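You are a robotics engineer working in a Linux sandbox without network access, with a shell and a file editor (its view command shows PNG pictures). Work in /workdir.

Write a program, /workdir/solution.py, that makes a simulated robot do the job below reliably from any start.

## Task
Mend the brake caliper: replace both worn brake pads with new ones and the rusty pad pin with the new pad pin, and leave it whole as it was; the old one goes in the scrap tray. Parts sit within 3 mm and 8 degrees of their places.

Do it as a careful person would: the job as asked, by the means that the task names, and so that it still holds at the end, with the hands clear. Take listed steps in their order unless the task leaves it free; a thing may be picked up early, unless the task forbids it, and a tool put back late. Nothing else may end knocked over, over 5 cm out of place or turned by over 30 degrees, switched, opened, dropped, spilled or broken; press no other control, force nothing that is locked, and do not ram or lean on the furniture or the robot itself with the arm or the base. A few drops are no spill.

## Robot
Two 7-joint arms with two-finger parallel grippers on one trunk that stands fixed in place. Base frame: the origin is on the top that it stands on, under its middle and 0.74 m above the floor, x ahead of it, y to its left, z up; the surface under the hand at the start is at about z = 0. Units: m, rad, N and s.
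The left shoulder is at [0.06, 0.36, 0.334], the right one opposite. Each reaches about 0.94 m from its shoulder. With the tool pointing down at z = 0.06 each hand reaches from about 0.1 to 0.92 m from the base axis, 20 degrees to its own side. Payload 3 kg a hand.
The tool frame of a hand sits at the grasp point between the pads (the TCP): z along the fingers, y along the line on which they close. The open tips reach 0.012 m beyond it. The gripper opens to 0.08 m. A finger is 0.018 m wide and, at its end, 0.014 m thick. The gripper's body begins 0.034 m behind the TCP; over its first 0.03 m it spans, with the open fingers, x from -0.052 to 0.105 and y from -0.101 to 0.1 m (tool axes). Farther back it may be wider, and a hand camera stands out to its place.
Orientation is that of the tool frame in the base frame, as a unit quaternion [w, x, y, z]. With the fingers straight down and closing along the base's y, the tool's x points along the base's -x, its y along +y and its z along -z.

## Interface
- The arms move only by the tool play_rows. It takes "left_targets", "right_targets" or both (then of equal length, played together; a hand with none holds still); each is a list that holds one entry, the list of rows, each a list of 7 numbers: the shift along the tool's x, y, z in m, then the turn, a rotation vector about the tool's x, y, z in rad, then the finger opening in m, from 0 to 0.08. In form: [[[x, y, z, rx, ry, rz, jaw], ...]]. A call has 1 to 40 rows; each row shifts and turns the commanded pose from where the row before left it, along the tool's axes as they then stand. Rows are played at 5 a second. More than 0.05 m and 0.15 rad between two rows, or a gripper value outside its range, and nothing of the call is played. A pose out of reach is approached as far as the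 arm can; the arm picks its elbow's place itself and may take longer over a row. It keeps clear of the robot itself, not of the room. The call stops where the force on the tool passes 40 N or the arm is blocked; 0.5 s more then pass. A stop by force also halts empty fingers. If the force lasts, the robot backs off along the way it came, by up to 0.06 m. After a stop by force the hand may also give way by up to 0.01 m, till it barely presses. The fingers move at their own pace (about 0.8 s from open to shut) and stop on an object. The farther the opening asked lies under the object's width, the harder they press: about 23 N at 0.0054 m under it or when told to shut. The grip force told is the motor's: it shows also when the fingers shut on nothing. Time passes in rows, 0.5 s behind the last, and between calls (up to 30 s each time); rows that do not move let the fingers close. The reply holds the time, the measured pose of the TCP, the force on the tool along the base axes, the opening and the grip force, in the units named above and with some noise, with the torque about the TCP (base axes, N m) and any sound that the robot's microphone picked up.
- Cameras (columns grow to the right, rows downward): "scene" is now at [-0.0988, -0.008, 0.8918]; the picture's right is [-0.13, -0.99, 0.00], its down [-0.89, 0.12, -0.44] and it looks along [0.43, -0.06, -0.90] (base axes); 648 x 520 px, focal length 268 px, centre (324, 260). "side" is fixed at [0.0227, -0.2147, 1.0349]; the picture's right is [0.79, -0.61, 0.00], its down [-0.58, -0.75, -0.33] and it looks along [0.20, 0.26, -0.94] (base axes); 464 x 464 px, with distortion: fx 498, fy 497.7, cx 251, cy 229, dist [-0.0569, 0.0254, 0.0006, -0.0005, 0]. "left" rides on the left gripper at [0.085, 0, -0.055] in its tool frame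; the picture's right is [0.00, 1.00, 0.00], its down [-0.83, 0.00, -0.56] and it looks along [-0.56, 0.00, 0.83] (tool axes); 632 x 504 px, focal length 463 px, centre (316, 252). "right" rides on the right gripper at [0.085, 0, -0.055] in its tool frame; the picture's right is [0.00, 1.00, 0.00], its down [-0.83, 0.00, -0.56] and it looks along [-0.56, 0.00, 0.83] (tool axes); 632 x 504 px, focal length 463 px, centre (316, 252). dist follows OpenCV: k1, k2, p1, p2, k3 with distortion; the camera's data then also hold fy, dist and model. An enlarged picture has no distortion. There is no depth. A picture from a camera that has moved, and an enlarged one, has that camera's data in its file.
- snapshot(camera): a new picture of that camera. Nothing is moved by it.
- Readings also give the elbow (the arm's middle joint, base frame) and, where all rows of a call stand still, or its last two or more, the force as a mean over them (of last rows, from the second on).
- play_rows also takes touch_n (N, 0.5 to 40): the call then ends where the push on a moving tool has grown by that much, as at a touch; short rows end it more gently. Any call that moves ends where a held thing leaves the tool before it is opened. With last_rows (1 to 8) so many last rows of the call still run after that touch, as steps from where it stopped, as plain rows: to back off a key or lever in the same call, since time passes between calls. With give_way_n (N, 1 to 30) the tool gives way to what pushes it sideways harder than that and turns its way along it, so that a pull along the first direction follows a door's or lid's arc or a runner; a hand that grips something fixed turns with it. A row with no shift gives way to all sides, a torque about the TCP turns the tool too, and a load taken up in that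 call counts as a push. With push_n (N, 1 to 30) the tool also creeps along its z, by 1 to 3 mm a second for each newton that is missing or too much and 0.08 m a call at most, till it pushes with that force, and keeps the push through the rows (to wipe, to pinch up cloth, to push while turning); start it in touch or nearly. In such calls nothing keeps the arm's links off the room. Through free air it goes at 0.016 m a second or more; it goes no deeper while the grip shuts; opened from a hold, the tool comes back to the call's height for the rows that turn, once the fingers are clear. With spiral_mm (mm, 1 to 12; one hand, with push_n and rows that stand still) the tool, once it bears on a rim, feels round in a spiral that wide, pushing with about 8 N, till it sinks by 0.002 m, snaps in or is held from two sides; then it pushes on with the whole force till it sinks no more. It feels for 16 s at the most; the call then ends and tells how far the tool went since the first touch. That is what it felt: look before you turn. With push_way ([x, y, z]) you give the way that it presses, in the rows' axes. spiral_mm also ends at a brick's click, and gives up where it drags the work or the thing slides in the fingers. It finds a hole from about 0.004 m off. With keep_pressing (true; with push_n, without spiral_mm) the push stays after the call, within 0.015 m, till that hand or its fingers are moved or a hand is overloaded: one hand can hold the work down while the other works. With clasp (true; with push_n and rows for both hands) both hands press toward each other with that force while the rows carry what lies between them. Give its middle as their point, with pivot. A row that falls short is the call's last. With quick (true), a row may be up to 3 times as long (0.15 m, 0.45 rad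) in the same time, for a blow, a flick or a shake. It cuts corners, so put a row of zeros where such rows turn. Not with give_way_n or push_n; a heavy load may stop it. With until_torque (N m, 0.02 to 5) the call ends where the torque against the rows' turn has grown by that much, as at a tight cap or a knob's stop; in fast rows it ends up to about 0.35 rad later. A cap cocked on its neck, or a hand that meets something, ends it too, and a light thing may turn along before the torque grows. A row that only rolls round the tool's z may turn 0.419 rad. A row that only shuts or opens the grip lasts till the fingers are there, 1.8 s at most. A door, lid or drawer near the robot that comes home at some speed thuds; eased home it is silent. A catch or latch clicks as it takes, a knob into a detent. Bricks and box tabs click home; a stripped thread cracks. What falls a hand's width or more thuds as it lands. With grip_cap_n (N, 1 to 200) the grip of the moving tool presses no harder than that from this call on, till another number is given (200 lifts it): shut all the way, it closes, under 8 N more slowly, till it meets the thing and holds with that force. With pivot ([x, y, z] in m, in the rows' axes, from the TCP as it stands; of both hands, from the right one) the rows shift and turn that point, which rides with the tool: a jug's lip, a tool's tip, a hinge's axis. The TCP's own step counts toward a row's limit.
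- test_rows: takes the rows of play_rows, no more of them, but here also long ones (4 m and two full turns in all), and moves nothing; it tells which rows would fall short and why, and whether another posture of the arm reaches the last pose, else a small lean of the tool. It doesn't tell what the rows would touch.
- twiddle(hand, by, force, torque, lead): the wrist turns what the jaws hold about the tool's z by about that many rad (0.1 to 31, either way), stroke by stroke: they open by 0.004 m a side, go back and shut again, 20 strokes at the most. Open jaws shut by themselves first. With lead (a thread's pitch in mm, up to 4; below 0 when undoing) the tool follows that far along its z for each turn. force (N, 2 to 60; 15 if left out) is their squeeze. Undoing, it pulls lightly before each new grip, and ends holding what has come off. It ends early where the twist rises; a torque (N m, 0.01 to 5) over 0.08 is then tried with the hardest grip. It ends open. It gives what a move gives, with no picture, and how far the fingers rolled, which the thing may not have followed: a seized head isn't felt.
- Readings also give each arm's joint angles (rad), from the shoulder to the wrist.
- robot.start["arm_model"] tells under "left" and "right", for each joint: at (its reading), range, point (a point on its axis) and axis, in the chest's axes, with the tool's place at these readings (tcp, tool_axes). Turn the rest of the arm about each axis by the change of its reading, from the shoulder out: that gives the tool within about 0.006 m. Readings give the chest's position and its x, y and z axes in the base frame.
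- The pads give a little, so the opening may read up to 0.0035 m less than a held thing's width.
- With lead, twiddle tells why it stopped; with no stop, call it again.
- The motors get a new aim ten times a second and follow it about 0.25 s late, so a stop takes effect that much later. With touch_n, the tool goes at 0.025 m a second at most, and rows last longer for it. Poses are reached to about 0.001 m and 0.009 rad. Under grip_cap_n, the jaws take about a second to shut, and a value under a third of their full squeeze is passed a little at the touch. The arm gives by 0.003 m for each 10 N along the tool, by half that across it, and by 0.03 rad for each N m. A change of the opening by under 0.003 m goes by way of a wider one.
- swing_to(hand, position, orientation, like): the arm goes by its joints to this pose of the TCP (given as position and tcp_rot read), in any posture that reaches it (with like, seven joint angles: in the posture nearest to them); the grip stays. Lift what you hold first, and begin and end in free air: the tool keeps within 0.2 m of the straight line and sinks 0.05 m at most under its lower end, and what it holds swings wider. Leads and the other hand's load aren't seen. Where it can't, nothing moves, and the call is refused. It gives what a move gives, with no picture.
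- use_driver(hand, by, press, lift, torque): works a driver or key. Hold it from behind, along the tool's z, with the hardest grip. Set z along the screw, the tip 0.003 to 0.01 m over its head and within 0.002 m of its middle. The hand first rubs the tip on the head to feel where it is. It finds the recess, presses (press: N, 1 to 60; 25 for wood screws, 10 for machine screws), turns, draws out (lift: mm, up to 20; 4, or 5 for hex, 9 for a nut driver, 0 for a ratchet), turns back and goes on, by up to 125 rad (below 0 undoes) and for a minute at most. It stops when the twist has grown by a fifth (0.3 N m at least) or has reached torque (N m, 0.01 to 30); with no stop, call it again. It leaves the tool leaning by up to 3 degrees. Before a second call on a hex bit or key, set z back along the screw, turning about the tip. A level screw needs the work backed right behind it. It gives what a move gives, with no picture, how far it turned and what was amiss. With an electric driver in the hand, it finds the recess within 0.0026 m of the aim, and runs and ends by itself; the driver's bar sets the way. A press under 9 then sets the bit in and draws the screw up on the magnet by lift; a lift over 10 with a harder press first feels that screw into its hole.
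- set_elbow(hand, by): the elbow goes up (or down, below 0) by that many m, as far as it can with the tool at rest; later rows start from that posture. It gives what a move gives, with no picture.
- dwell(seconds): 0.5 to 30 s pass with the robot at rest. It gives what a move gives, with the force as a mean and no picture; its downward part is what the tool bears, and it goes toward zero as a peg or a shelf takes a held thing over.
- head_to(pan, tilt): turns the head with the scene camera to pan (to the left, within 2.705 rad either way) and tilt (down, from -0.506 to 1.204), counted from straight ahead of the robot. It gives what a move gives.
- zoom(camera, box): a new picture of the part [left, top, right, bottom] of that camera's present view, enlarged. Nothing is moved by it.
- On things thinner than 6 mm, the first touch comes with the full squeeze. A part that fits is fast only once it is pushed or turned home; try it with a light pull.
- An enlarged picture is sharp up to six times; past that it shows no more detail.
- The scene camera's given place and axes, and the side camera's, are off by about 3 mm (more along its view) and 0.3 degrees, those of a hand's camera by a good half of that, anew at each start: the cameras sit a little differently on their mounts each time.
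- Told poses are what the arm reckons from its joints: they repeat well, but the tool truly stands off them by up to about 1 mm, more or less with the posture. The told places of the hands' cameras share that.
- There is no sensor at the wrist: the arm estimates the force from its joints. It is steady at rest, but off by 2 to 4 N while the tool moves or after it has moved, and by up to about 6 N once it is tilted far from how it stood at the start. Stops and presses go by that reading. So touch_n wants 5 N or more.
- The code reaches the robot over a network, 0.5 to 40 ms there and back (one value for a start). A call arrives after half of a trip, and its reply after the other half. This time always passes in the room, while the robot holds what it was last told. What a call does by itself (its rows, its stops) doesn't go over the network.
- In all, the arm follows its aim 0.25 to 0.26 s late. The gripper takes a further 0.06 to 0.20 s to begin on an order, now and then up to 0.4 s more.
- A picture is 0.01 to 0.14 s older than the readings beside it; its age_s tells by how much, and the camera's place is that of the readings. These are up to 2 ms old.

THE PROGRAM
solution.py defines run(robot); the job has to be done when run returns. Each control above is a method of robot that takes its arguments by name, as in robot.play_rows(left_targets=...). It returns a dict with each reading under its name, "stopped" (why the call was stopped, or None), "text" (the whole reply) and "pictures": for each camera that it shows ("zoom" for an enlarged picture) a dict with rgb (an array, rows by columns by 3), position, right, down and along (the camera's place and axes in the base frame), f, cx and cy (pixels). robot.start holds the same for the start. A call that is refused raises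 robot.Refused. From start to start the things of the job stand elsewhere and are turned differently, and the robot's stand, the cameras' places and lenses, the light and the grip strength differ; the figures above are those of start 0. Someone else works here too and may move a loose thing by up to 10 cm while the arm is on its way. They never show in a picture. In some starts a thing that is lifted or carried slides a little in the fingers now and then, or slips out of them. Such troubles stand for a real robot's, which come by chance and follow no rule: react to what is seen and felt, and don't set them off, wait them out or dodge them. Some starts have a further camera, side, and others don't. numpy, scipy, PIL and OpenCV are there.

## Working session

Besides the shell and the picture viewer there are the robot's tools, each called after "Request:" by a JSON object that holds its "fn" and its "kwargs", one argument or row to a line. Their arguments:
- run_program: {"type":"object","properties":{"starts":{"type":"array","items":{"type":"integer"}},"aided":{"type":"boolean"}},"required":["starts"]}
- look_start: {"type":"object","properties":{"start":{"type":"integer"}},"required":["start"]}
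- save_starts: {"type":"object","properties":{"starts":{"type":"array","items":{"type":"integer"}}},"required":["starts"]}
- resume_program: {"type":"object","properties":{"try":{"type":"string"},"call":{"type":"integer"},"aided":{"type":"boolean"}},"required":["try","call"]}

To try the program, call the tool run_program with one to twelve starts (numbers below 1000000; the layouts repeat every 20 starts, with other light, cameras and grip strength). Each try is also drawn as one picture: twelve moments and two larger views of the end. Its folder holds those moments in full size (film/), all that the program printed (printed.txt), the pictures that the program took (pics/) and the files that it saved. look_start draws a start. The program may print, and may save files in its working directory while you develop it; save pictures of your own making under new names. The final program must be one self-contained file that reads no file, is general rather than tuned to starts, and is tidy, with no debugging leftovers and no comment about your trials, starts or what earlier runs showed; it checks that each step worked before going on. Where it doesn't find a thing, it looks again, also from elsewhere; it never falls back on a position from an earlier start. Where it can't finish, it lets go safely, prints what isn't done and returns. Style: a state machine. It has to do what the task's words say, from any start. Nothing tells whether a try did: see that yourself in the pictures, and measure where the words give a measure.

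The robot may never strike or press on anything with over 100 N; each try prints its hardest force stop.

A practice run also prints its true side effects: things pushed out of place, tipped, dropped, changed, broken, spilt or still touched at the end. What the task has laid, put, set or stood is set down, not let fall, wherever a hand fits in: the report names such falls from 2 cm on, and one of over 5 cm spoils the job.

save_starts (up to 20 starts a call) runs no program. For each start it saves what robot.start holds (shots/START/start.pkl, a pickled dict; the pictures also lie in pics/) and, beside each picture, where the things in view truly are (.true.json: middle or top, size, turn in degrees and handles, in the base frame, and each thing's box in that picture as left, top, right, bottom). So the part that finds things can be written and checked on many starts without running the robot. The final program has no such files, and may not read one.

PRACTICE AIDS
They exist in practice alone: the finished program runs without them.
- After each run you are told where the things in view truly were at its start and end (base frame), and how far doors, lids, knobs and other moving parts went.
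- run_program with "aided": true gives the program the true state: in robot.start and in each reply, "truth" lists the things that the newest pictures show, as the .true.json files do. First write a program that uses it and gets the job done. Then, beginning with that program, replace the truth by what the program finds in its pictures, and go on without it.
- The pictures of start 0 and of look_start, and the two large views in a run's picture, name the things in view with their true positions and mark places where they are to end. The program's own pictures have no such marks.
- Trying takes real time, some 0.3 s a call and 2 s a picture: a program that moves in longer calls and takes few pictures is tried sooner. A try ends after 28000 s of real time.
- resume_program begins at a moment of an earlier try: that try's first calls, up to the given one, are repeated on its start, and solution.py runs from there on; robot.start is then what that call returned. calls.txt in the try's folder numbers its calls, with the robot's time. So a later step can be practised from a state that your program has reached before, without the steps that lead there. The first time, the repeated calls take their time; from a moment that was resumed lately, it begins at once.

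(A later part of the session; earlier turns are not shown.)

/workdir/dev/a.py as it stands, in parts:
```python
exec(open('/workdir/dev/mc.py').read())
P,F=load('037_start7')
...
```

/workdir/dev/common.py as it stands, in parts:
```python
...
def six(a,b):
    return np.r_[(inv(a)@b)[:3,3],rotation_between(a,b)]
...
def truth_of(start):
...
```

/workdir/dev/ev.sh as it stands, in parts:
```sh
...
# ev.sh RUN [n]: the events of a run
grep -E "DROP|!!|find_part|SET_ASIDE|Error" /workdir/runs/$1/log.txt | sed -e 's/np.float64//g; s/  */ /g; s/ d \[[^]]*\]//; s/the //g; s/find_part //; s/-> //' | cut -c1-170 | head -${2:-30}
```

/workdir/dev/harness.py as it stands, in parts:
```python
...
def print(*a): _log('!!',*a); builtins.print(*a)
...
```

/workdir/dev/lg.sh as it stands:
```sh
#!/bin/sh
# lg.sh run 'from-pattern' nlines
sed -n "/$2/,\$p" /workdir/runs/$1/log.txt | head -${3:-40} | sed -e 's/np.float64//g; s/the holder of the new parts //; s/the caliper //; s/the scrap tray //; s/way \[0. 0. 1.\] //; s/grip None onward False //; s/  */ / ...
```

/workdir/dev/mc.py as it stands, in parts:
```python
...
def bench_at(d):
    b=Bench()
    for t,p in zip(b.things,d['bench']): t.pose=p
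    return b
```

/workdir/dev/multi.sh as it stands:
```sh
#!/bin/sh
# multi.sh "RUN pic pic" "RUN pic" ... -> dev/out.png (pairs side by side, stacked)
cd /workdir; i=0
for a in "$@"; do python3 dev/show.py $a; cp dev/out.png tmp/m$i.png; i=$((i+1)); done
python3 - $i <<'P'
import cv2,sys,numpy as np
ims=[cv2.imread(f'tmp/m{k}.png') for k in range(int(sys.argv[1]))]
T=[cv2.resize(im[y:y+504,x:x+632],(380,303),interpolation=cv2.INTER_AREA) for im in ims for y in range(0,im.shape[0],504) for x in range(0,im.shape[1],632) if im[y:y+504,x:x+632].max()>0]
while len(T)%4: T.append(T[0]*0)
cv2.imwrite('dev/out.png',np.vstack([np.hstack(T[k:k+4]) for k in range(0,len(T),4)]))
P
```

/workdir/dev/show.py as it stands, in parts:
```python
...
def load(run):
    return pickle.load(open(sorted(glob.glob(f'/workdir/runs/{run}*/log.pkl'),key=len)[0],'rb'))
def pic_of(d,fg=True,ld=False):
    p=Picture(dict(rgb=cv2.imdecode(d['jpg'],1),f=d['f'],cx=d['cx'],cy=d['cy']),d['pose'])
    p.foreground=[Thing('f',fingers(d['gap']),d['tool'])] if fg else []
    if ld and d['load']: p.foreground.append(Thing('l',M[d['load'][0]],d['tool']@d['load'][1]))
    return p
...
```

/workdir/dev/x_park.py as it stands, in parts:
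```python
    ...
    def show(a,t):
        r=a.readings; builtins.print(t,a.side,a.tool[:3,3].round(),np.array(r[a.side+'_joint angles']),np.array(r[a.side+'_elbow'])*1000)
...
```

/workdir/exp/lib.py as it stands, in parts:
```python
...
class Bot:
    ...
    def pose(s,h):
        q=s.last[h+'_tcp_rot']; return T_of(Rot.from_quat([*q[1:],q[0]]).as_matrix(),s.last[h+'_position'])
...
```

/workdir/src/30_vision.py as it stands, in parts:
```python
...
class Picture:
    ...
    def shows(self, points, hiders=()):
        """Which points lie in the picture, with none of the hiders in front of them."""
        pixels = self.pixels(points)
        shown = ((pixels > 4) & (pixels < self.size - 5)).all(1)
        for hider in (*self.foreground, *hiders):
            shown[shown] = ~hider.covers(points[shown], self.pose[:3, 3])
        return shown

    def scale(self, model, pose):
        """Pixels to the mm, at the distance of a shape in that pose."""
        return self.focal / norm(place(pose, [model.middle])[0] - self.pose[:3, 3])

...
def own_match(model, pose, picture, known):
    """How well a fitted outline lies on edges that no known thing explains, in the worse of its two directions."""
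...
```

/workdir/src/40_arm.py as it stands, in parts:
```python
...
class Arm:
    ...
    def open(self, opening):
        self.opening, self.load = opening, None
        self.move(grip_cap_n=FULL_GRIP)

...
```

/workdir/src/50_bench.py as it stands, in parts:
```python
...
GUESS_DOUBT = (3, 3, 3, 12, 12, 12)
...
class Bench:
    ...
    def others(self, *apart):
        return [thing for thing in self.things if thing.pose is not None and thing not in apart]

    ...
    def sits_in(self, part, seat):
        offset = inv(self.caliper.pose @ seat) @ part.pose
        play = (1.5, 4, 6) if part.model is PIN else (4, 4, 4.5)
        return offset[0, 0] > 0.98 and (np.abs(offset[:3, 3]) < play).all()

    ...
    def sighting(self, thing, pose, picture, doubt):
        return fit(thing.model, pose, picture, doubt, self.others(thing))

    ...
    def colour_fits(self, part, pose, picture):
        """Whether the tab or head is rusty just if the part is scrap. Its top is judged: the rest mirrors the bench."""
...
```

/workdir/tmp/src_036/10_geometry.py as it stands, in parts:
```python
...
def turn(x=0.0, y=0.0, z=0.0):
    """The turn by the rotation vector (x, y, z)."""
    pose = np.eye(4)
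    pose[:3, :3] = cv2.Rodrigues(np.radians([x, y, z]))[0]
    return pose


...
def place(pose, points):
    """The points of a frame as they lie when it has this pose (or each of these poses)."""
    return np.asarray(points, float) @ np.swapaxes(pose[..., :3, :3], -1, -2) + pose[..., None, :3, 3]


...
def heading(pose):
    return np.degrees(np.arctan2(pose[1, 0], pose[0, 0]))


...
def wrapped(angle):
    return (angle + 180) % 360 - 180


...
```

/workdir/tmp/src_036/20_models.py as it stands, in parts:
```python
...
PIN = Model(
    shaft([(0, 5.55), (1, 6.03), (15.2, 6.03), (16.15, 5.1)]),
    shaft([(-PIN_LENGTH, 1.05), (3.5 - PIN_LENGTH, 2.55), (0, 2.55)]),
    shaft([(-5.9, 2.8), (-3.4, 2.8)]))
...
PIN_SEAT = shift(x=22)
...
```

Request:
{"fn": "run_program", "kwargs": {
  "starts": [26,27,28,29,21,30]
}}

```text
start 26: the program ran to its end; ended at 638 s after 568 calls; force stops 0; side effects: none; picture: runs/038_start26/film.png
truly, at the start (base frame, m): new brake pad middle [0.339, -0.261, 0.044], turned -78.0 degrees; new brake pad middle [0.329, -0.212, 0.044], turned -78.0 degrees; new pad pin middle [0.273, -0.252, 0.027], turned 49.0 degrees; worn brake pad middle [0.283, -0.097, 0.168], turned -105.0 degrees; worn brake pad middle [0.287, -0.083, 0.168], turned 75.0 degrees; rusty pad pin middle [0.283, -0.096, 0.181], turned -105.0 degrees; scrap tray top [0.311, 0.089, 0.004], turned -109.0 degrees; brake leaflet middle [0.564, -0.166, 0.133], turned -89.0 degrees
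truly, at the end (base frame, m): new brake pad middle [0.287, -0.084, 0.168], turned 75.0 degrees; new brake pad middle [0.151, -0.292, 0.005], turned -41.0 degrees; new pad pin middle [0.272, -0.253, 0.027], turned 12.0 degrees; worn brake pad middle [0.34, 0.05, 0.009], turned 71.0 degrees; worn brake pad middle [0.268, 0.077, 0.009], turned 71.0 degrees; rusty pad pin middle [0.322, 0.119, 0.009], turned 61.0 degrees; scrap tray top [0.311, 0.089, 0.004], turned -109.0 degrees
DRAW_OUT, the second new pad: it slipped out of the fingers
DRAW_OUT, the second new pad: it slipped out of the fingers
GRASP, the second new pad: the fingers did not close on it as they should
APPROACH, the second new pad: no hand has room for it
APPROACH, the second new pad: no hand has room for it
APPROACH, the second new pad: no hand has room for it
APPROACH, the second new pad: no hand has room for it
APPROACH, the second new pad: no hand has room for it
APPROACH, the second new pad: no hand has room for it
APPROACH, the second new pad: no hand has room for it
Not done: the second new pad is not in its seat; the new pin is not in its seat.

start 27: the program ran to its end; ended at 354 s after 298 calls; force stops 0; side effects: none; picture: runs/038_start27/film.png
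truly, at the start (base frame, m): new brake pad middle [0.355, -0.262, 0.044], turned -64.0 degrees; new brake pad middle [0.333, -0.217, 0.044], turned -64.0 degrees; new pad pin middle [0.288, -0.268, 0.027], turned 63.0 degrees; worn brake pad middle [0.283, -0.097, 0.168], turned -105.0 degrees; worn brake pad middle [0.287, -0.083, 0.168], turned 75.0 degrees; rusty pad pin middle [0.283, -0.096, 0.181], turned -105.0 degrees; scrap tray top [0.277, 0.069, 0.004], turned -89.0 degrees; pad holder middle [0.321, -0.25, 0.014], turned -64.0 degrees; brake leaflet middle [0.59, -0.185, 0.133], turned -90.0 degrees
truly, at the end (base frame, m): new brake pad middle [0.287, -0.083, 0.168], turned 75.0 degrees; new brake pad middle [0.283, -0.097, 0.168], turned -105.0 degrees; new pad pin middle [0.283, -0.096, 0.181], turned -21.0 degrees; worn brake pad middle [0.315, 0.042, 0.009], turned 92.0 degrees; worn brake pad middle [0.236, 0.091, 0.009], turned 0.0 degrees; rusty pad pin middle [0.274, 0.121, 0.009], turned 113.0 degrees; scrap tray top [0.277, 0.069, 0.004], turned -89.0 degrees
Done: the new pads and the new pin are in the caliper, the old ones in the scrap tray.

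start 28: the program ran to its end; ended at 245 s after 298 calls; force stops 0; side effects: none; picture: runs/038_start28/film.png
truly, at the start (base frame, m): new brake pad middle [0.229, -0.105, 0.044], turned -109.0 degrees; new brake pad middle [0.245, -0.058, 0.044], turned -109.0 degrees; new pad pin middle [0.177, -0.063, 0.027], turned 21.0 degrees; worn brake pad middle [0.283, 0.053, 0.168], turned -105.0 degrees; worn brake pad middle [0.287, 0.067, 0.168], turned 75.0 degrees; rusty pad pin middle [0.283, 0.054, 0.181], turned -105.0 degrees; scrap tray top [0.359, 0.227, 0.004], turned -99.0 degrees; brake leaflet middle [0.598, -0.023, 0.133], turned -81.0 degrees
truly, at the end (base frame, m): new brake pad middle [0.229, -0.105, 0.044], turned -109.0 degrees; new brake pad middle [0.245, -0.058, 0.044], turned -109.0 degrees; new pad pin middle [0.177, -0.063, 0.027], turned 21.0 degrees; worn brake pad middle [0.283, 0.053, 0.168], turned -105.0 degrees; worn brake pad middle [0.287, 0.067, 0.168], turned 75.0 degrees; rusty pad pin middle [0.283, 0.054, 0.181], turned -105.0 degrees; scrap tray top [0.359, 0.227, 0.004], turned -99.0 degrees
GRASP, the rusty pin: the fingers did not close on it as they should
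SEARCH: the rusty pin is nowhere to be seen
Not done: the rusty pin is not in the scrap tray; the first worn pad is not in the scrap tray; the second worn pad is not in the scrap tray; the first new pad is not in its seat; the second new pad is not in its seat; the new pin is not in its seat.

start 29: the program ran to its end; ended at 140 s after 230 calls; force stops 0; side effects: none; picture: runs/038_start29/film.png
truly, at the start (base frame, m): new brake pad middle [0.215, -0.123, 0.044], turned -105.0 degrees; new brake pad middle [0.228, -0.075, 0.044], turned -105.0 degrees; new pad pin middle [0.16, -0.084, 0.027], turned 26.0 degrees; worn brake pad middle [0.283, 0.053, 0.168], turned -105.0 degrees; worn brake pad middle [0.287, 0.067, 0.168], turned 75.0 degrees; rusty pad pin middle [0.283, 0.054, 0.181], turned -105.0 degrees; scrap tray top [0.166, 0.194, 0.004], turned -72.0 degrees; brake leaflet middle [0.531, -0.029, 0.133], turned -103.0 degrees
truly, at the end (base frame, m): new brake pad middle [0.215, -0.123, 0.044], turned -105.0 degrees; new brake pad middle [0.228, -0.075, 0.044], turned -105.0 degrees; new pad pin middle [0.16, -0.084, 0.027], turned 26.0 degrees; worn brake pad middle [0.283, 0.053, 0.168], turned -105.0 degrees; worn brake pad middle [0.287, 0.067, 0.168], turned 75.0 degrees; rusty pad pin middle [0.283, 0.054, 0.181], turned -105.0 degrees; scrap tray top [0.166, 0.194, 0.004], turned -72.0 degrees
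SURVEY, the rusty pin: the left camera does not show its fingers
SURVEY, the rusty pin: the left camera does not show its fingers
SURVEY, the rusty pin: the left camera does not show its fingers
SURVEY, the rusty pin: the left camera does not show its fingers
SURVEY, the rusty pin: the left camera does not show its fingers
SURVEY, the rusty pin: the left camera does not show its fingers
SURVEY, the rusty pin: the left camera does not show its fingers
SURVEY, the rusty pin: the left camera does not show its fingers
SURVEY, the rusty pin: the left camera does not show its fingers
SURVEY, the rusty pin: the left camera does not show its fingers
SURVEY, the rusty pin: the left camera does not show its fingers
SURVEY, the rusty pin: the left camera does not show its fingers
SURVEY, the rusty pin: the left camera does not show its fingers
SURVEY, the rusty pin: the left camera does not show its fingers
SURVEY, the rusty pin: the left camera does not show its fingers
SURVEY, the rusty pin: the left camera does not show its fingers
SURVEY, the rusty pin: the left camera does not show its fingers
SURVEY, the rusty pin: the left camera does not show its fingers
SURVEY, the rusty pin: the left camera does not show its fingers
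Not done: the rusty pin is not in the scrap tray; the first worn pad is not in the scrap tray; the second worn pad is not in the scrap tray; the first new pad is not in its seat; the second new pad is not in its seat; the new pin is not in its seat.

start 21: the program ran to its end; ended at 468 s after 383 calls; force stops 1, the hardest at 40 N; side effects: none; picture: runs/038_start21/film.png
truly, at the start (base frame, m): new brake pad middle [0.185, -0.202, 0.044], turned -71.0 degrees; new brake pad middle [0.169, -0.154, 0.044], turned -71.0 degrees; new pad pin middle [0.118, -0.199, 0.027], turned 54.0 degrees; worn brake pad middle [0.283, -0.097, 0.168], turned -105.0 degrees; worn brake pad middle [0.287, -0.083, 0.168], turned 75.0 degrees; rusty pad pin middle [0.283, -0.096, 0.181], turned -105.0 degrees; scrap tray top [0.319, 0.064, 0.004], turned -88.0 degrees; brake leaflet middle [0.566, -0.204, 0.133], turned -102.0 degrees
truly, at the end (base frame, m): new brake pad middle [0.287, -0.083, 0.168], turned 75.0 degrees; new brake pad middle [0.284, -0.097, 0.168], turned -105.0 degrees; new pad pin middle [0.283, -0.096, 0.181], turned -13.0 degrees; worn brake pad middle [0.358, 0.038, 0.009], turned 92.0 degrees; worn brake pad middle [0.278, 0.087, 0.009], turned -179.0 degrees; rusty pad pin middle [0.32, 0.099, 0.009], turned 57.0 degrees; scrap tray top [0.319, 0.065, 0.004], turned -88.0 degrees
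SCRAP, the rusty pin: the left arm was stopped: stopped in row 1 (left hand): the force on the tool passed its limit at 40 N (the readings are from after the stop); the commanded pose is now the measured one
GRASP, the new pin: the fingers did not close on it as they should
Done: the new pads and the new pin are in the caliper, the old ones in the scrap tray.

start 30: the program ran to its end; ended at 333 s after 270 calls; force stops 0; side effects: none; picture: runs/038_start30/film.png
truly, at the start (base frame, m): new brake pad middle [0.312, -0.253, 0.044], turned -111.0 degrees; new brake pad middle [0.329, -0.207, 0.044], turned -111.0 degrees; new pad pin middle [0.261, -0.209, 0.027], turned 15.0 degrees; worn brake pad middle [0.283, -0.047, 0.168], turned -105.0 degrees; worn brake pad middle [0.287, -0.033, 0.168], turned 75.0 degrees; rusty pad pin middle [0.283, -0.046, 0.181], turned -105.0 degrees; scrap tray top [0.237, 0.166, 0.004], turned -114.0 degrees; brake leaflet middle [0.599, -0.121, 0.133], turned -87.0 degrees
truly, at the end (base frame, m): new brake pad middle [0.284, -0.046, 0.168], turned -105.0 degrees; new brake pad middle [0.287, -0.034, 0.168], turned 75.0 degrees; new pad pin middle [0.283, -0.046, 0.181], turned -43.0 degrees; worn brake pad middle [0.261, 0.127, 0.009], turned 65.0 degrees; worn brake pad middle [0.195, 0.158, 0.009], turned 150.0 degrees; rusty pad pin middle [0.252, 0.198, 0.009], turned 49.0 degrees; scrap tray top [0.237, 0.166, 0.004], turned -114.0 degrees
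Done: the new pads and the new pin are in the caliper, the old ones in the scrap tray.
```

```bash
cd /workdir; head -12 runs/038_start29/log.txt | cut -c1-200; grep -h calibrate runs/03[4-8]*/log.txt | awk '{print $2,$5,$9}' | sort | uniq -c | awk '{printf "%s %s %s %s; ",$1,$2,$3,$4}'; echo; dev/lg.sh 038_start28 'TAKE_STOCK' 22; dev/multi.sh "038_start29 0r 1r 2r 3r" "038_start28 0r 1r 14r 15r"
```

```text
[0s call 0] SURVEY the rusty pin
    calibrate right fingers -> False w 0.55 m 0.55 v 1.00 pic [0] d [-2.5 -2.2  3.8 -0.  -0.   0. ] at [ 669.1 -192.9  427.6] cpu 0.1
!! SURVEY, the rusty pin: the left camera does not show its fingers
[7s call 12] SURVEY the rusty pin
    calibrate right fingers -> False w 0.55 m 0.55 v 1.00 pic [4] d [-0.  0.  0. -0. -0.  0.] at [ 666.7 -190.7  431.4] cpu 0.1
!! SURVEY, the rusty pin: the left camera does not show its fingers
[14s call 24] SURVEY the rusty pin
    calibrate right fingers -> False w 0.56 m 0.56 v 1.00 pic [8] d [ 0.  0.  0. -0. -0.  0.] at [ 666.7 -190.7  431.4] cpu 0.1
!! SURVEY, the rusty pin: the left camera does not show its fingers
[21s call 36] SURVEY the rusty pin
    calibrate right fingers -> False w 0.55 m 0.55 v 1.00 pic [12] d [ 0. -0. -0. -0. -0.  0.] at [ 666.7 -190.7  431.4] cpu 0.1
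!! SURVEY, the rusty pin: the left camera does not show its fingers
2 left False 0.46; 1 left False 0.49; 1 left False 0.52; 2 left False 0.53; 3 left False 0.55; 8 left False 0.56; 3 left False 0.57; 2 left False 0.58; 1 left False 0.59; 1 right False 0.46; 2 right False 0.48; 1 right False 0.51; 5 right False 0.54; 10 right False 0.55; 11 right False 0.56; 3 right False 0.57; 1 right False 0.58; 4 right False 0.59; 1 right False 0.61; 3 right False 0.62; 
[27s call 31] TAKE_STOCK the rusty pin
 plan right cost 2.2+0.0 at [329.4 59.2 308.3] head -180 slant 30 roll -90 strain 0.0 route 0.3 step 0 tests 1
 confirm CALIPER True w 0.44 m 0.44 v 1.00 pic [13] d [-0. 0.6 -0.4 -0. 0. -0. ] at [284.7 59.7 182.3]
[32s call 36] APPROACH the rusty pin
 plan right cost 1.5+0.2 at [261.9 -18.4 189.6] head 75 slant 15 roll 132 strain 0.0 route 0.3 step 0 grip (12.0, 0, True) onward False tests 1 cpu 2.0
 confirm CALIPER True w 0.42 m 0.44 v 0.77 pic [14] d [-0.9 -0. -0.9 -0. 0.1 0.1] at [284.9 60.5 181.4]
[44s call 41] GRASP the rusty pin
 r 47.5 {'touch_n': 12.0} p [275.4 30.4 192.7] F [0.1 -0.2 1.3] gap 23.8 0.1 []
 r 48.8 {'touch_n': 12.0} p [275.3 30.7 188.5] F [-1.3 0.5 2.1] gap 23.8 0.1 []
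 r 49.8 G p [274.9 30.8 188.4] F [-2.9 1. 1.4] gap 17.8 34.3 []
 r 50.7 G p [276.3 30.3 188.3] F [-0.9 0.7 1.6] gap 23.7 0.0 []
!! GRASP, the rusty pin: the fingers did not close on it as they should
[51s call 46] SEARCH the rusty pin
 plan right cost 3.1+0.0 at [247.2 -94.3 310.2] head -178 slant 28 roll -82 strain 0.0 route 0.3 step 0 tests 1 cpu 0.3
 hunt_fixture HOLDER True w 0.51 m 0.51 v 1.00 pic [16] d [0. 0. -0.2 -0. -0. -0. ] at [213. -73.4 1.2] cpu 0.4
 plan right cost 2.3+0.0 at [404.7 226.1 309. ] head 147 slant 30 roll -125 strain 0.0 route 0.3 step 0 tests 1
 hunt_fixture TRAY True w 0.60 m 0.60 v 1.00 pic [18] d [-0.1 0. 0.4 -0. 0. -0. ] at [358.1 227.7 0. ] cpu 0.3
 plan right cost 2.1+0.0 at [322.2 31.2 388.3] head 150 slant 30 roll -116 strain 0.0 route 0.3 step 0 tests 1
 hunt_part the rusty pin False
 find_part the rusty pin true [] PIN False w 0.42 m 0.42 v 1.00 pic [33] d [1.7 3.9 4. -0.1 -8.1 4.4] at [317.8 120.1 198.4] cpu 8.3
 plan right cost 2.8+0.0 at [377.5 32.1 397.1] head 28 slant 22 roll 110 strain 0.0 route 0.3 step 0 tests 1 cpu 0.2
 hunt_part the rusty pin False
```

View /workdir/dev/out.png

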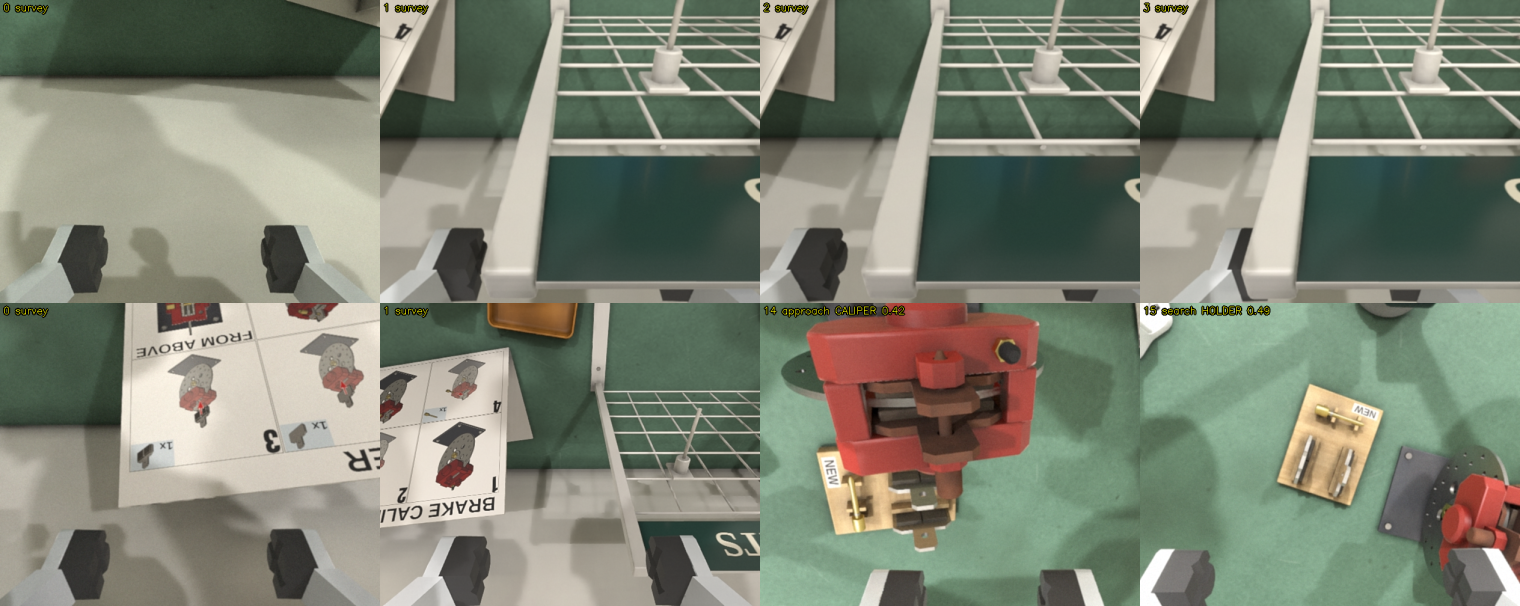

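```bash
cd /workdir; head -12 runs/038_start28/log.txt | cut -c1-200; cat > dev/q.py <<'E'
exec(open('/workdir/dev/show.py').read().split("if __name__")[0])
for r in sys.argv[1:]:
    P,F=load(r); t=truth_of(int(r.split('start')[1]))['caliper']
    seen={}
    for f in F:
        if f[0]=='CALIPER' and (f[1][0] not in seen or f[6]>seen[f[1][0]][6]): seen[f[1][0]]=f
    for i,f in list(seen.items())[:6]:
        p=f[3] if abs(wrapped(heading(f[3])+105))<90 else f[3]@turn(z=180)
        print(r,i,P[i]['tag'],P[i]['side'][0],six(t,p),round(f[6],2))
E
python3 dev/q.py 038_start28 038_start27; python3 dev/show.py 038_start28 13 14 0 13r; for s in shots/*; do python3 - $s <<'E'
import pickle,sys
d=pickle.load(open(sys.argv[1]+'/start.pkl','rb')); print(sys.argv[1][6:],[round(1000*x) for x in d['left_position']],[round(1000*x) for x in d['right_position']],end='; ')
E
done
```

```text
[0s call 0] SURVEY the rusty pin
    calibrate right fingers -> False w 0.46 m 0.46 v 1.00 pic [0] d [-0.3 -0.6  1.4  0.   0.  -0. ] at [ 600.2 -164.2  375. ] cpu 0.1
    calibrate left fingers -> False w 0.52 m 0.53 v 0.93 pic [1] d [-3.1 -0.7  0.9  0.  -0.  -0. ] at [440.2 278.1 468.2] cpu 0.0
    plan right cost 3.4+0.0 at [377.9  -0.6 609.6] head -180 slant 29 roll -99 strain 0.0 route 0.3 step 0 grip None onward False tests 1 cpu 0.0
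    hunt_fixture the caliper CALIPER -> True w 0.44 m 0.44 v 1.00 pic [4] d [-0.2 -0.  -0.2 -0.  -0.   0.1] at [284.1  59.8 182.7] cpu 3.0
    hunt_fixture the holder of the new parts HOLDER -> True w 0.47 m 0.47 v 1.00 pic [6] d [-0.1 -0.1  0.2 -0.   0.   0.1] at [212.7 -73.5   1.8] cpu 1.6
    hunt_fixture the scrap tray TRAY -> True w 0.65 m 0.65 v 1.00 pic [8] d [-0.6  2.4  0.8  0.  -0.  -0.2] at [356.7 228.1  -2. ] cpu 1.0
    plan right cost 2.4+0.0 at [395.7  -0.6 621.5] head -180 slant 17 roll -94 strain 0.0 route 0.3 step 0 grip None onward False tests 1 cpu 0.0
    hunt_fixture the leaflet LEAFLET -> True w 0.76 m 0.77 v 0.94 pic [10] d [0.  0.  0.2 0.  0.  0. ] at [499.9 -37.    6. ] cpu 0.4
    plan right cost 2.3+0.0 at [395.7  -0.6 621.5] head -180 slant 17 roll -94 strain 0.0 route 0.3 step 0 grip None onward False tests 1 cpu 0.0
    hunt_fixture the wire rack RACK -> True w 0.70 m 0.71 v 0.83 pic [12] d [ 0.2  0.5 -1.1  0.   0.  -0. ] at [541.1 335.4  -1.7] cpu 0.7
[27s call 31] TAKE_STOCK the rusty pin
038_start28 3 survey r [ 0.65 -0.79  1.54 -0.07  0.13 -0.02] 0.33
038_start28 4 survey r [ 0.42 -0.82  1.33 -0.08  0.11  0.08] 0.44
038_start28 13 take_stock r [ 0.41 -0.17  0.92 -0.01  0.01  0.06] 0.44
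038_start28 14 approach r [-0.46 -0.22 -0.01 -0.01  0.05  0.14] 0.42
038_start27 3 survey r [ 0.22  0.72  0.03 -0.08 -0.03 -0.02] 0.48
038_start27 4 survey r [ 0.11  0.93  0.99 -0.07  0.01  0.12] 0.51
038_start27 13 take_stock r [ 0.04 -0.18  1.28  0.01  0.01  0.14] 0.51
038_start27 14 approach l [-0.33  0.08  0.82  0.    0.02  0.03] 0.5
038_start27 21 approach l [-0.42 -0.01  0.86 -0.   -0.01  0.02] 0.56
038_start27 29 approach l [-0.53 -0.19  0.8  -0.   -0.02 -0.02] 0.58
0 [522, 18, 436] [412, -350, 424]; 1 [533, -27, 377] [388, -419, 436]; 10 [407, 52, 450] [447, -424, 375]; 11 [566, 323, 420] [481, -66, 400]; 12 [481, 261, 422] [534, -231, 400]; 13 [482, 57, 442] [413, -350, 411]; 14 [524, 367, 441] [606, -115, 474]; 15 [577, 125, 407] [519, -240, 402]; 16 [602, 121, 426] [490, -440, 465]; 17 [621, 240, 413] [549, -287, 429]; 18 [574, 156, 439] [476, -279, 379]; 19 [458, 291, 441] [554, -129, 426]; 2 [635, 140, 376] [598, -303, 452]; 3 [401, 274, 395] [613, -219, 474]; 4 [485, 13, 449] [472, -377, 445]; 5 [594, 209, 414] [462, -314, 440]; 6 [485, 11, 453] [421, -439, 409]; 7 [483, -47, 419] [320, -409, 425]; 8 [464, 294, 440] [624, -254, 463]; 9 [489, 293, 392] [642, -208, 407]; 
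```

View /workdir/dev/out.png

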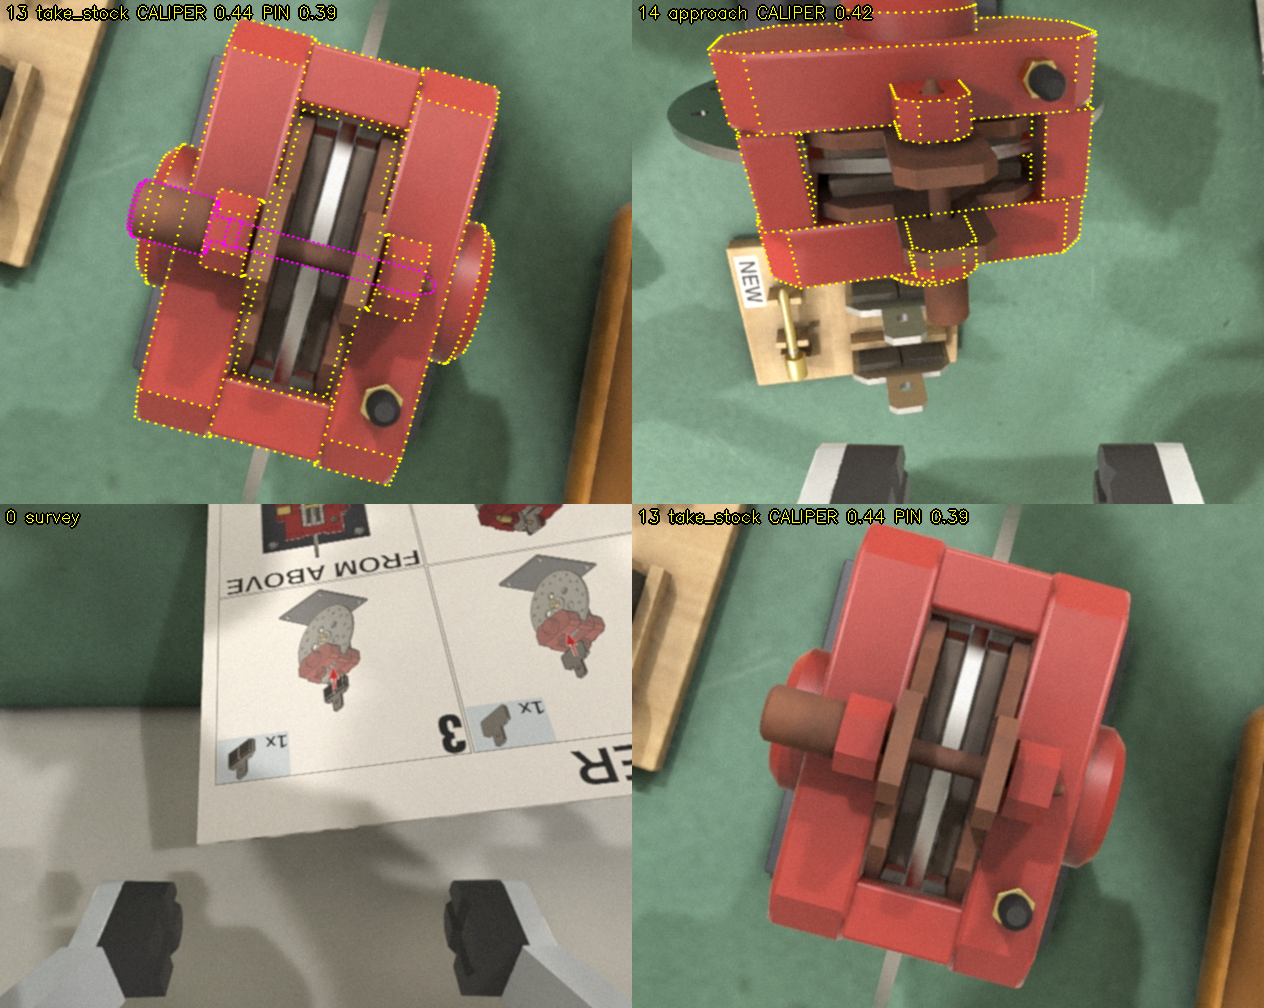

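```bash
cd /workdir; dev/lg.sh 038_start26 'APPROACH the second new pad' 62 190 | grep -v "hunt_fixture\|^ plan.*route 0.3 step 0 tests"; echo; dev/lg.sh 038_start21 'DRAW_OUT the rusty pin' 24 220;  dev/lg.sh 038_start21 'APPROACH the new pin' 12 220
```

```text
[227s call 176] APPROACH the second new pad
 plan left cost 4.6+1.7 at [329.6 -216.5 73.5] head 102 slant 30 roll 35 strain 0.0 route 0.3 step 0 grip (22.0, (0.0), True) onward True tests 1 cpu 1.0
 confirm HOLDER True w 0.59 m 0.62 v 0.75 pic [45] d [-0.1 -0.3 0.6 0. -0. 0.1] at [309.3 -242.3 1. ]
 confirm the second new pad PAD True w 0.63 m 0.64 v 0.88 pic [46] d [-0.2 0.1 0.2 0.1 -0.5 -0. ] at [329. -214.8 58.7]
[233s call 182] GRASP the second new pad
 l 238.1 {'touch_n': 12.0} p [329.5 -216.3 78.2] F [0.8 -1.1 2. ] gap 33.9 0.0 []
 l 239.4 {'touch_n': 12.0} p [329.6 -216.3 73.1] F [-0.4 -0.6 2.6] gap 33.9 0.1 []
 l 240.5 G p [329.6 -216.4 73.2] F [-0.5 -0.7 3. ] gap 21.6 24.3 []
[240s call 186] DRAW_OUT the second new pad
 l 243.4 {'touch_n': 30.0} p [328.6 -216. 113.9] F [0.5 1.3 -1.1] gap 21.6 24.4 []
 l 245.9 {} p [328. -217.2 269.4] F [-2.4 0.7 1.7] gap 0.0 18.8 ['heard: thud', 'stopped in row 10 (left hand): the held thing left the tool; the commanded pose is now the measured one']
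!! DRAW_OUT, the second new pad: it slipped out of the fingers
[246s call 189] SEARCH the second new pad
 hunt_part the second new pad True
 find_part the second new pad true [] PAD True w 0.64 m 0.65 v 0.90 pic [70] d [-1.4 -2. -0.9 0. -0.3 0.2] at [267.9 -224.6 39.7] cpu 22.2
[300s call 232] APPROACH the second new pad
 plan left cost 36.8+0.0 at [294.7 -216.9 71.3] head -78 slant 9 roll -143 strain 0.0 route 0.3 step 0 grip (34.7, 5, False) onward False tests 1 cpu 0.8
 confirm HOLDER True w 0.63 m 0.70 v 0.53 pic [71] d [0.3 -0.1 -0.4 0. -0. 0.1] at [309.2 -242.4 0.2]
 confirm the second new pad PAD True w 0.68 m 0.68 v 0.94 pic [72] d [-0.1 0.3 0.4 -0. -0.3 -0.3] at [267.4 -225.8 42. ]
[307s call 238] GRASP the second new pad
 l 310.7 {'touch_n': 12.0} p [294.5 -217.7 75.8] F [-0.3 -0.3 2.5] gap 47.1 0.1 []
 l 312.0 {'touch_n': 12.0} p [294.6 -217.7 71.9] F [-1. 0.7 0.5] gap 47.1 0.1 []
 l 313.6 G p [294.7 -217.7 71.9] F [-0.6 0.6 0.1] gap 34.5 24.0 []
[314s call 242] DRAW_OUT the second new pad
 l 316.5 {'touch_n': 30.0} p [293.8 -217.7 110.9] F [-1.2 0.9 -1.5] gap 34.5 24.1 []
 l 319.3 {} p [294.5 -217.2 296.5] F [-0.8 1.1 0.4] gap 0.0 19.0 ['heard: thud', 'stopped in row 10 (left hand): the held thing left the tool; the commanded pose is now the measured one']
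!! DRAW_OUT, the second new pad: it slipped out of the fingers
[319s call 245] SEARCH the second new pad
 hunt_part the second new pad True
 find_part the second new pad true [] PAD True w 0.82 m 0.82 v 1.00 pic [82] d [-1.1 0. 0.7 0.1 -4.8 -0.6] at [175.9 -305. 5.7] cpu 3.6
[355s call 274] APPROACH the second new pad
 x left hand would fall short: row 20, 25, 26 (row 20: the arm would meet the other arm; short by 0.005 m and 0.017 rad; no clear posture reaches the last pose from here; it
 x left hand would fall short: row 28 (row 28: the arm would meet the robot's body; short by 0.034 m and 0.0 rad; another posture of the arm reaches the last pose)
 x left hand would fall short: row 20, 24, 25, 26 (row 20: the arm would meet the other arm; short by 0.008 m and 0.017 rad; no clear posture reaches the last pose from here
 plan left cost 40.7+3.6 at [182. -308. 19.8] head -10 slant 30 roll -84 strain 2.7 route 0.3 step 74 grip ((73.06786992825185), (7.725), False) onward False tests 4 cpu 3.1
 confirm the second new pad PAD True w 0.72 m 0.72 v 1.00 pic [83] d [0.6 0.2 0.1 0.6 0.1 -0.2] at [175.8 -305.1 7.4]
[387s call 291] GRASP the second new pad
 l 390.9 {'touch_n': 12.0} p [180.7 -308.5 25.3] F [1.3 0.3 -3. ] gap 80.1 0.1 []
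 l 392.2 {'touch_n': 12.0} p [180.8 -308.6 21. ] F [0.8 0.8 -1.7] gap 80.1 0.1 []
 l 393.8 G p [181. -308.7 21.2] F [1.5 0.2 -1.1] gap 0.0 18.1 []
 l 395.3 G p [180.9 -308.7 21.1] F [1.1 0.2 -1.2] gap 80.1 0.2 []
!! GRASP, the second new pad: the fingers did not close on it as they should
[395s call 296] SEARCH the second new pad
 hunt_part the second new pad True

[59s call 48] DRAW_OUT the rusty pin
 l 62.2 {'touch_n': 30.0} p [262.4 -176.9 187.9] F [0.1 2. -0.2] gap 10.5 35.0 ['heard: pop']
 see_load [9.7 -0. -8.5 -8.2 0. -179.8] PIN True w 0.74 m 0.76 v 0.84 pic [15] d [0.3 -0.3 -1.8 -0. -5. 0.1] at [264.5 -167.5 291.3]
[65s call 53] SCRAP the rusty pin
 plan left cost 0.3+0.0 at [345.4 99.4 17.2] head -178 slant 5 roll 81 strain 0.0 route 0.3 step 0 tests 1 cpu 0.2
 see_load [9.7 -0. -8.4 -8.2 0. -179.8] PIN True w 0.74 m 0.76 v 0.84 pic [17] d [-0. -0. 0.1 -0. 0. -0. ] at [335.4 99.4 44.5]
 l 77.2 {'touch_n': 12.0} p [345.5 99.6 20.9] F [1.4 1.2 1.3] gap 10.5 35.1 []
 l 78.5 {'touch_n': 12.0} p [345.7 99.2 17.5] F [0.4 0.6 3.1] gap 10.5 34.8 []
 l 79.5 G p [345.9 99.2 16.9] F [1.2 0.8 0.3] gap 24.5 0.0 ['stopped in row 1 (left hand): the force on the tool passed its limit at 40 N (the readings are from after the stop); the commanded pose is now the mea']
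!! SCRAP, the rusty pin: the left arm was stopped: stopped in row 1 (left hand): the force on the tool passed its limit at 40 N (the readings are from after the stop); the commanded pose is now the measured one
[81s call 64] APPROACH the first worn pad
 plan left cost 0.0+0.0 at [283.3 -97.1 197.2] head 75 slant 0 roll 4 strain 0.0 route 0.3 step 0 grip (22.0, (0.0), True) onward False tests 1 cpu 1.8
 confirm CALIPER True w 0.59 m 0.60 v 0.88 pic [18] d [-0.1 -0. -0.1 0. -0.1 0.1] at [285.2 -89.8 181.6]
 confirm the first worn pad PAD True w 0.61 m 0.68 v 0.53 pic [19] d [-0. 0. 0.5 0.1 -1.2 0. ] at [282.8 -98.9 182. ]
[92s call 71] GRASP the first worn pad
 l 96.0 {'touch_n': 12.0} p [283. -97. 201.3] F [-0.2 0.8 0.4] gap 34.3 0.0 []
 l 97.4 {'touch_n': 12.0} p [283.2 -97.1 197.5] F [1. 1.4 1.5] gap 34.3 0.1 []
 l 98.3 G p [283.1 -97. 197.5] F [0.8 1.3 1.3] gap 21.8 34.9 []
[98s call 75] DRAW_OUT the first worn pad
 l 101.1 {'touch_n': 30.0} p [283. -96.8 237. ] F [1.6 -0.8 -2.6] gap 21.8 34.8 []
 see_load [-1.3 0. -15.5 -0.5 0.4 -179.7] PAD True w 0.64 m 0.64 v 1.00 pic [20] d [-0.4 -0.1 0. -0. -0.2 0.3] at [282.3 -98.8 283.5]
[103s call 80] SCRAP the first worn pad
 plan left cost 2.3+0.0 at [358.2 64. 28.9] head 92 slant 20 roll -60 strain 0.0 route 0.3 step 0 tests 1 cpu 1.1
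 see_load [-0.4 0. -17.2 4.1 0.3 -179.8] PAD True w 0.66 m 0.66 v 1.00 pic [22] d [-0.9 0. -1.8 0.1 3. -0.1] at [358.1 23.7 79.8]
[258s call 203] APPROACH the new pin
 x left hand would fall short: row 11, 12 (row 11: the arm would meet the robot's body; short by 0.04 m and 0.0 rad; another posture of the arm reaches the last pose)
 plan left cost 4.2+2.2 at [126. -223. 35.4] head 109 slant 15 roll 66 strain 0.1 route 0.3 step 0 grip (12.0, 2, True) onward True tests 2 cpu 1.8
 confirm HOLDER True w 0.60 m 0.67 v 0.53 pic [50] d [0. 0.2 0.4 0.1 0. 0.1] at [153.7 -185.5 0.4]
 confirm the new pin PIN True w 0.74 m 0.75 v 0.96 pic [51] d [0.4 -0. -0.7 -0. -0.4 0.2] at [123.3 -214.3 26.2]
[267s call 210] GRASP the new pin
 l 271.3 {'touch_n': 12.0} p [126.4 -223.2 38.3] F [1.7 -1.1 0.9] gap 24.1 0.1 []
 l 272.6 {'touch_n': 12.0} p [126.3 -223.4 34. ] F [0.6 -0.9 -0.3] gap 24.1 0.1 []
 l 273.6 G p [126.3 -223.4 34. ] F [0.3 -0.5 0.2] gap 17.3 34.6 []
 l 274.5 G p [126.4 -223.4 33.9] F [0.3 -0.7 0.2] gap 23.5 0.0 []
!! GRASP, the new pin: the fingers did not close on it as they should
[274s call 215] SEARCH the new pin
```

View /workdir/runs/038_start26/film.png

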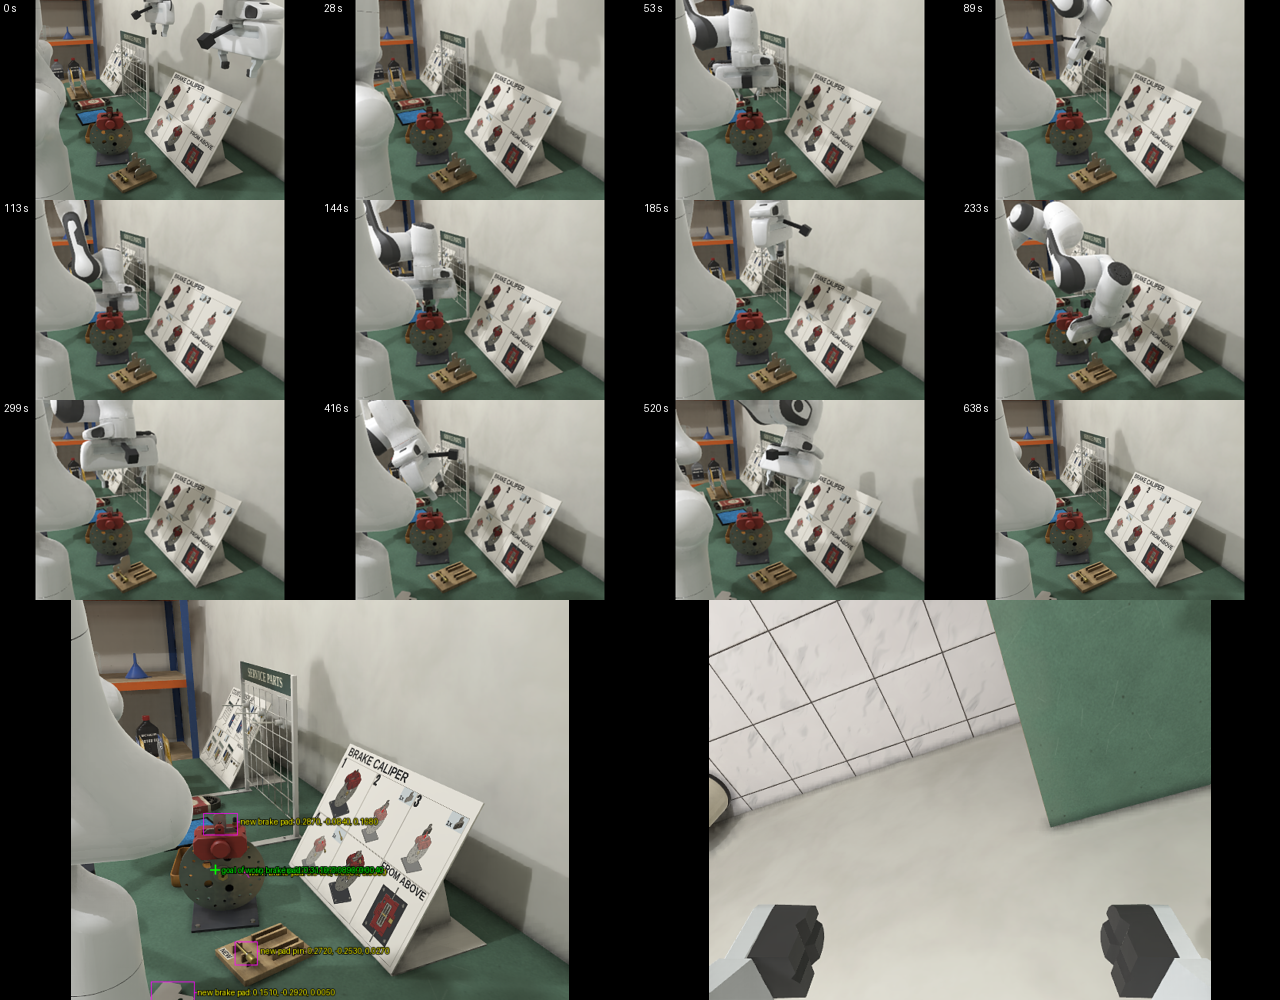

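```bash
cd /workdir; cat > dev/q2.py <<'E'
exec(open('/workdir/dev/mc.py').read())
import collections
out=collections.defaultdict(list)
for r in sorted(glob.glob('/workdir/runs/03[4-8]*/log.pkl')):
    P,F=pickle.load(open(r,'rb')); name=r.split('/')[3]
    for i,d in enumerate(P):
        b=bench_at(d)
        if b.caliper.pose is None or b.parts[1].pose is None and b.parts[2].pose is None and b.parts[3].pose is None or d['load'] or d['tag'] in('survey',): continue
        p=pic_of(d); p.white=d.get('white',1.0); seat=b.caliper.pose@PIN_SEAT
        if p.scale(PIN,seat)<2.2 or not p.shows(place(seat,[(16,0,0),(-47,0,0)])).all(): continue
        there=[q for q in (b.parts[0],b.parts[5]) if q.pose is not None and b.sits_in(q,PIN_SEAT)]
        kind='rusty' if name=='038_start28' else ('none' if not there else 'rusty' if there[0] is b.parts[0] else 'new')
        part=b.parts[5] if kind=='new' else b.parts[0]
        if kind=='none' and len(out[kind])>150 and i%3: continue
        s=b.sighting(part,seat,p,(2,1,1,1,1,1)); s2=b.sighting(part,seat,p,GUESS_DOUBT)
        out[kind].append((s.weight,own_match(PIN,s.pose,p,b.others(part)),s2.weight,s.in_view,b.colour_fits(part,s.pose,p),name,i))
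for k,v in out.items():
    a=np.array([x[:5] for x in v],float); print(k,len(v)); print(np.percentile(a,[0,5,25,50,75,95,100],axis=0).T)
print([tuple(np.round(x[:5],2))+x[6:] for x in out['rusty'] if x[5]=='038_start28'][:14].__repr__().replace('np.float64',''))
E
python3 dev/q2.py
```

```text
rusty 47
[[0.36 0.37 0.45 0.51 0.55 0.62 0.63]
 [0.08 0.18 0.34 0.51 0.54 0.64 0.66]
 [0.34 0.36 0.47 0.53 0.55 0.63 0.65]
 [0.35 0.36 0.39 0.5  0.57 0.62 0.62]
 [1.   1.   1.   1.   1.   1.   1.  ]]
none 276
[[0.02 0.06 0.09 0.11 0.13 0.21 0.25]
 [0.   0.   0.01 0.02 0.03 0.07 0.13]
 [0.07 0.1  0.13 0.15 0.18 0.22 0.33]
 [0.32 0.4  0.51 0.57 0.65 0.69 0.74]
 [0.   0.   1.   1.   1.   1.   1.  ]]
new 84
[[0.43 0.49 0.56 0.61 0.63 0.64 0.66]
 [0.3  0.54 0.61 0.66 0.68 0.69 0.7 ]
 [0.48 0.54 0.6  0.64 0.66 0.68 0.69]
 [0.5  0.51 0.51 0.51 0.52 0.59 0.64]
 [1.   1.   1.   1.   1.   1.   1.  ]]
[((0.45), (0.31), (0.47), (0.38), (1.0), 14), ((0.36), (0.29), (0.37), (0.57), (1.0), 26), ((0.51), (0.3), (0.53), (0.57), (1.0), 27), ((0.36), (0.32), (0.36), (0.57), (1.0), 33), ((0.39), (0.33), (0.46), (0.61), (1.0), 41), ((0.47), (0.49), (0.54), (0.6), (1.0), 42), ((0.47), (0.56), (0.54), (0.6), (1.0), 43), ((0.39), (0.35), (0.44), (0.61), (1.0), 52), ((0.46), (0.41), (0.52), (0.61), (1.0), 53), ((0.45), (0.43), (0.53), (0.61), (1.0), 54), ((0.42), (0.4), (0.42), (0.4), (1.0), 63), ((0.53), (0.55), (0.54), (0.4), (1.0), 64), ((0.52), (0.56), (0.53), (0.39), (1.0), 66), ((0.41), (0.39), (0.44), (0.4), (1.0), 72)]
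```

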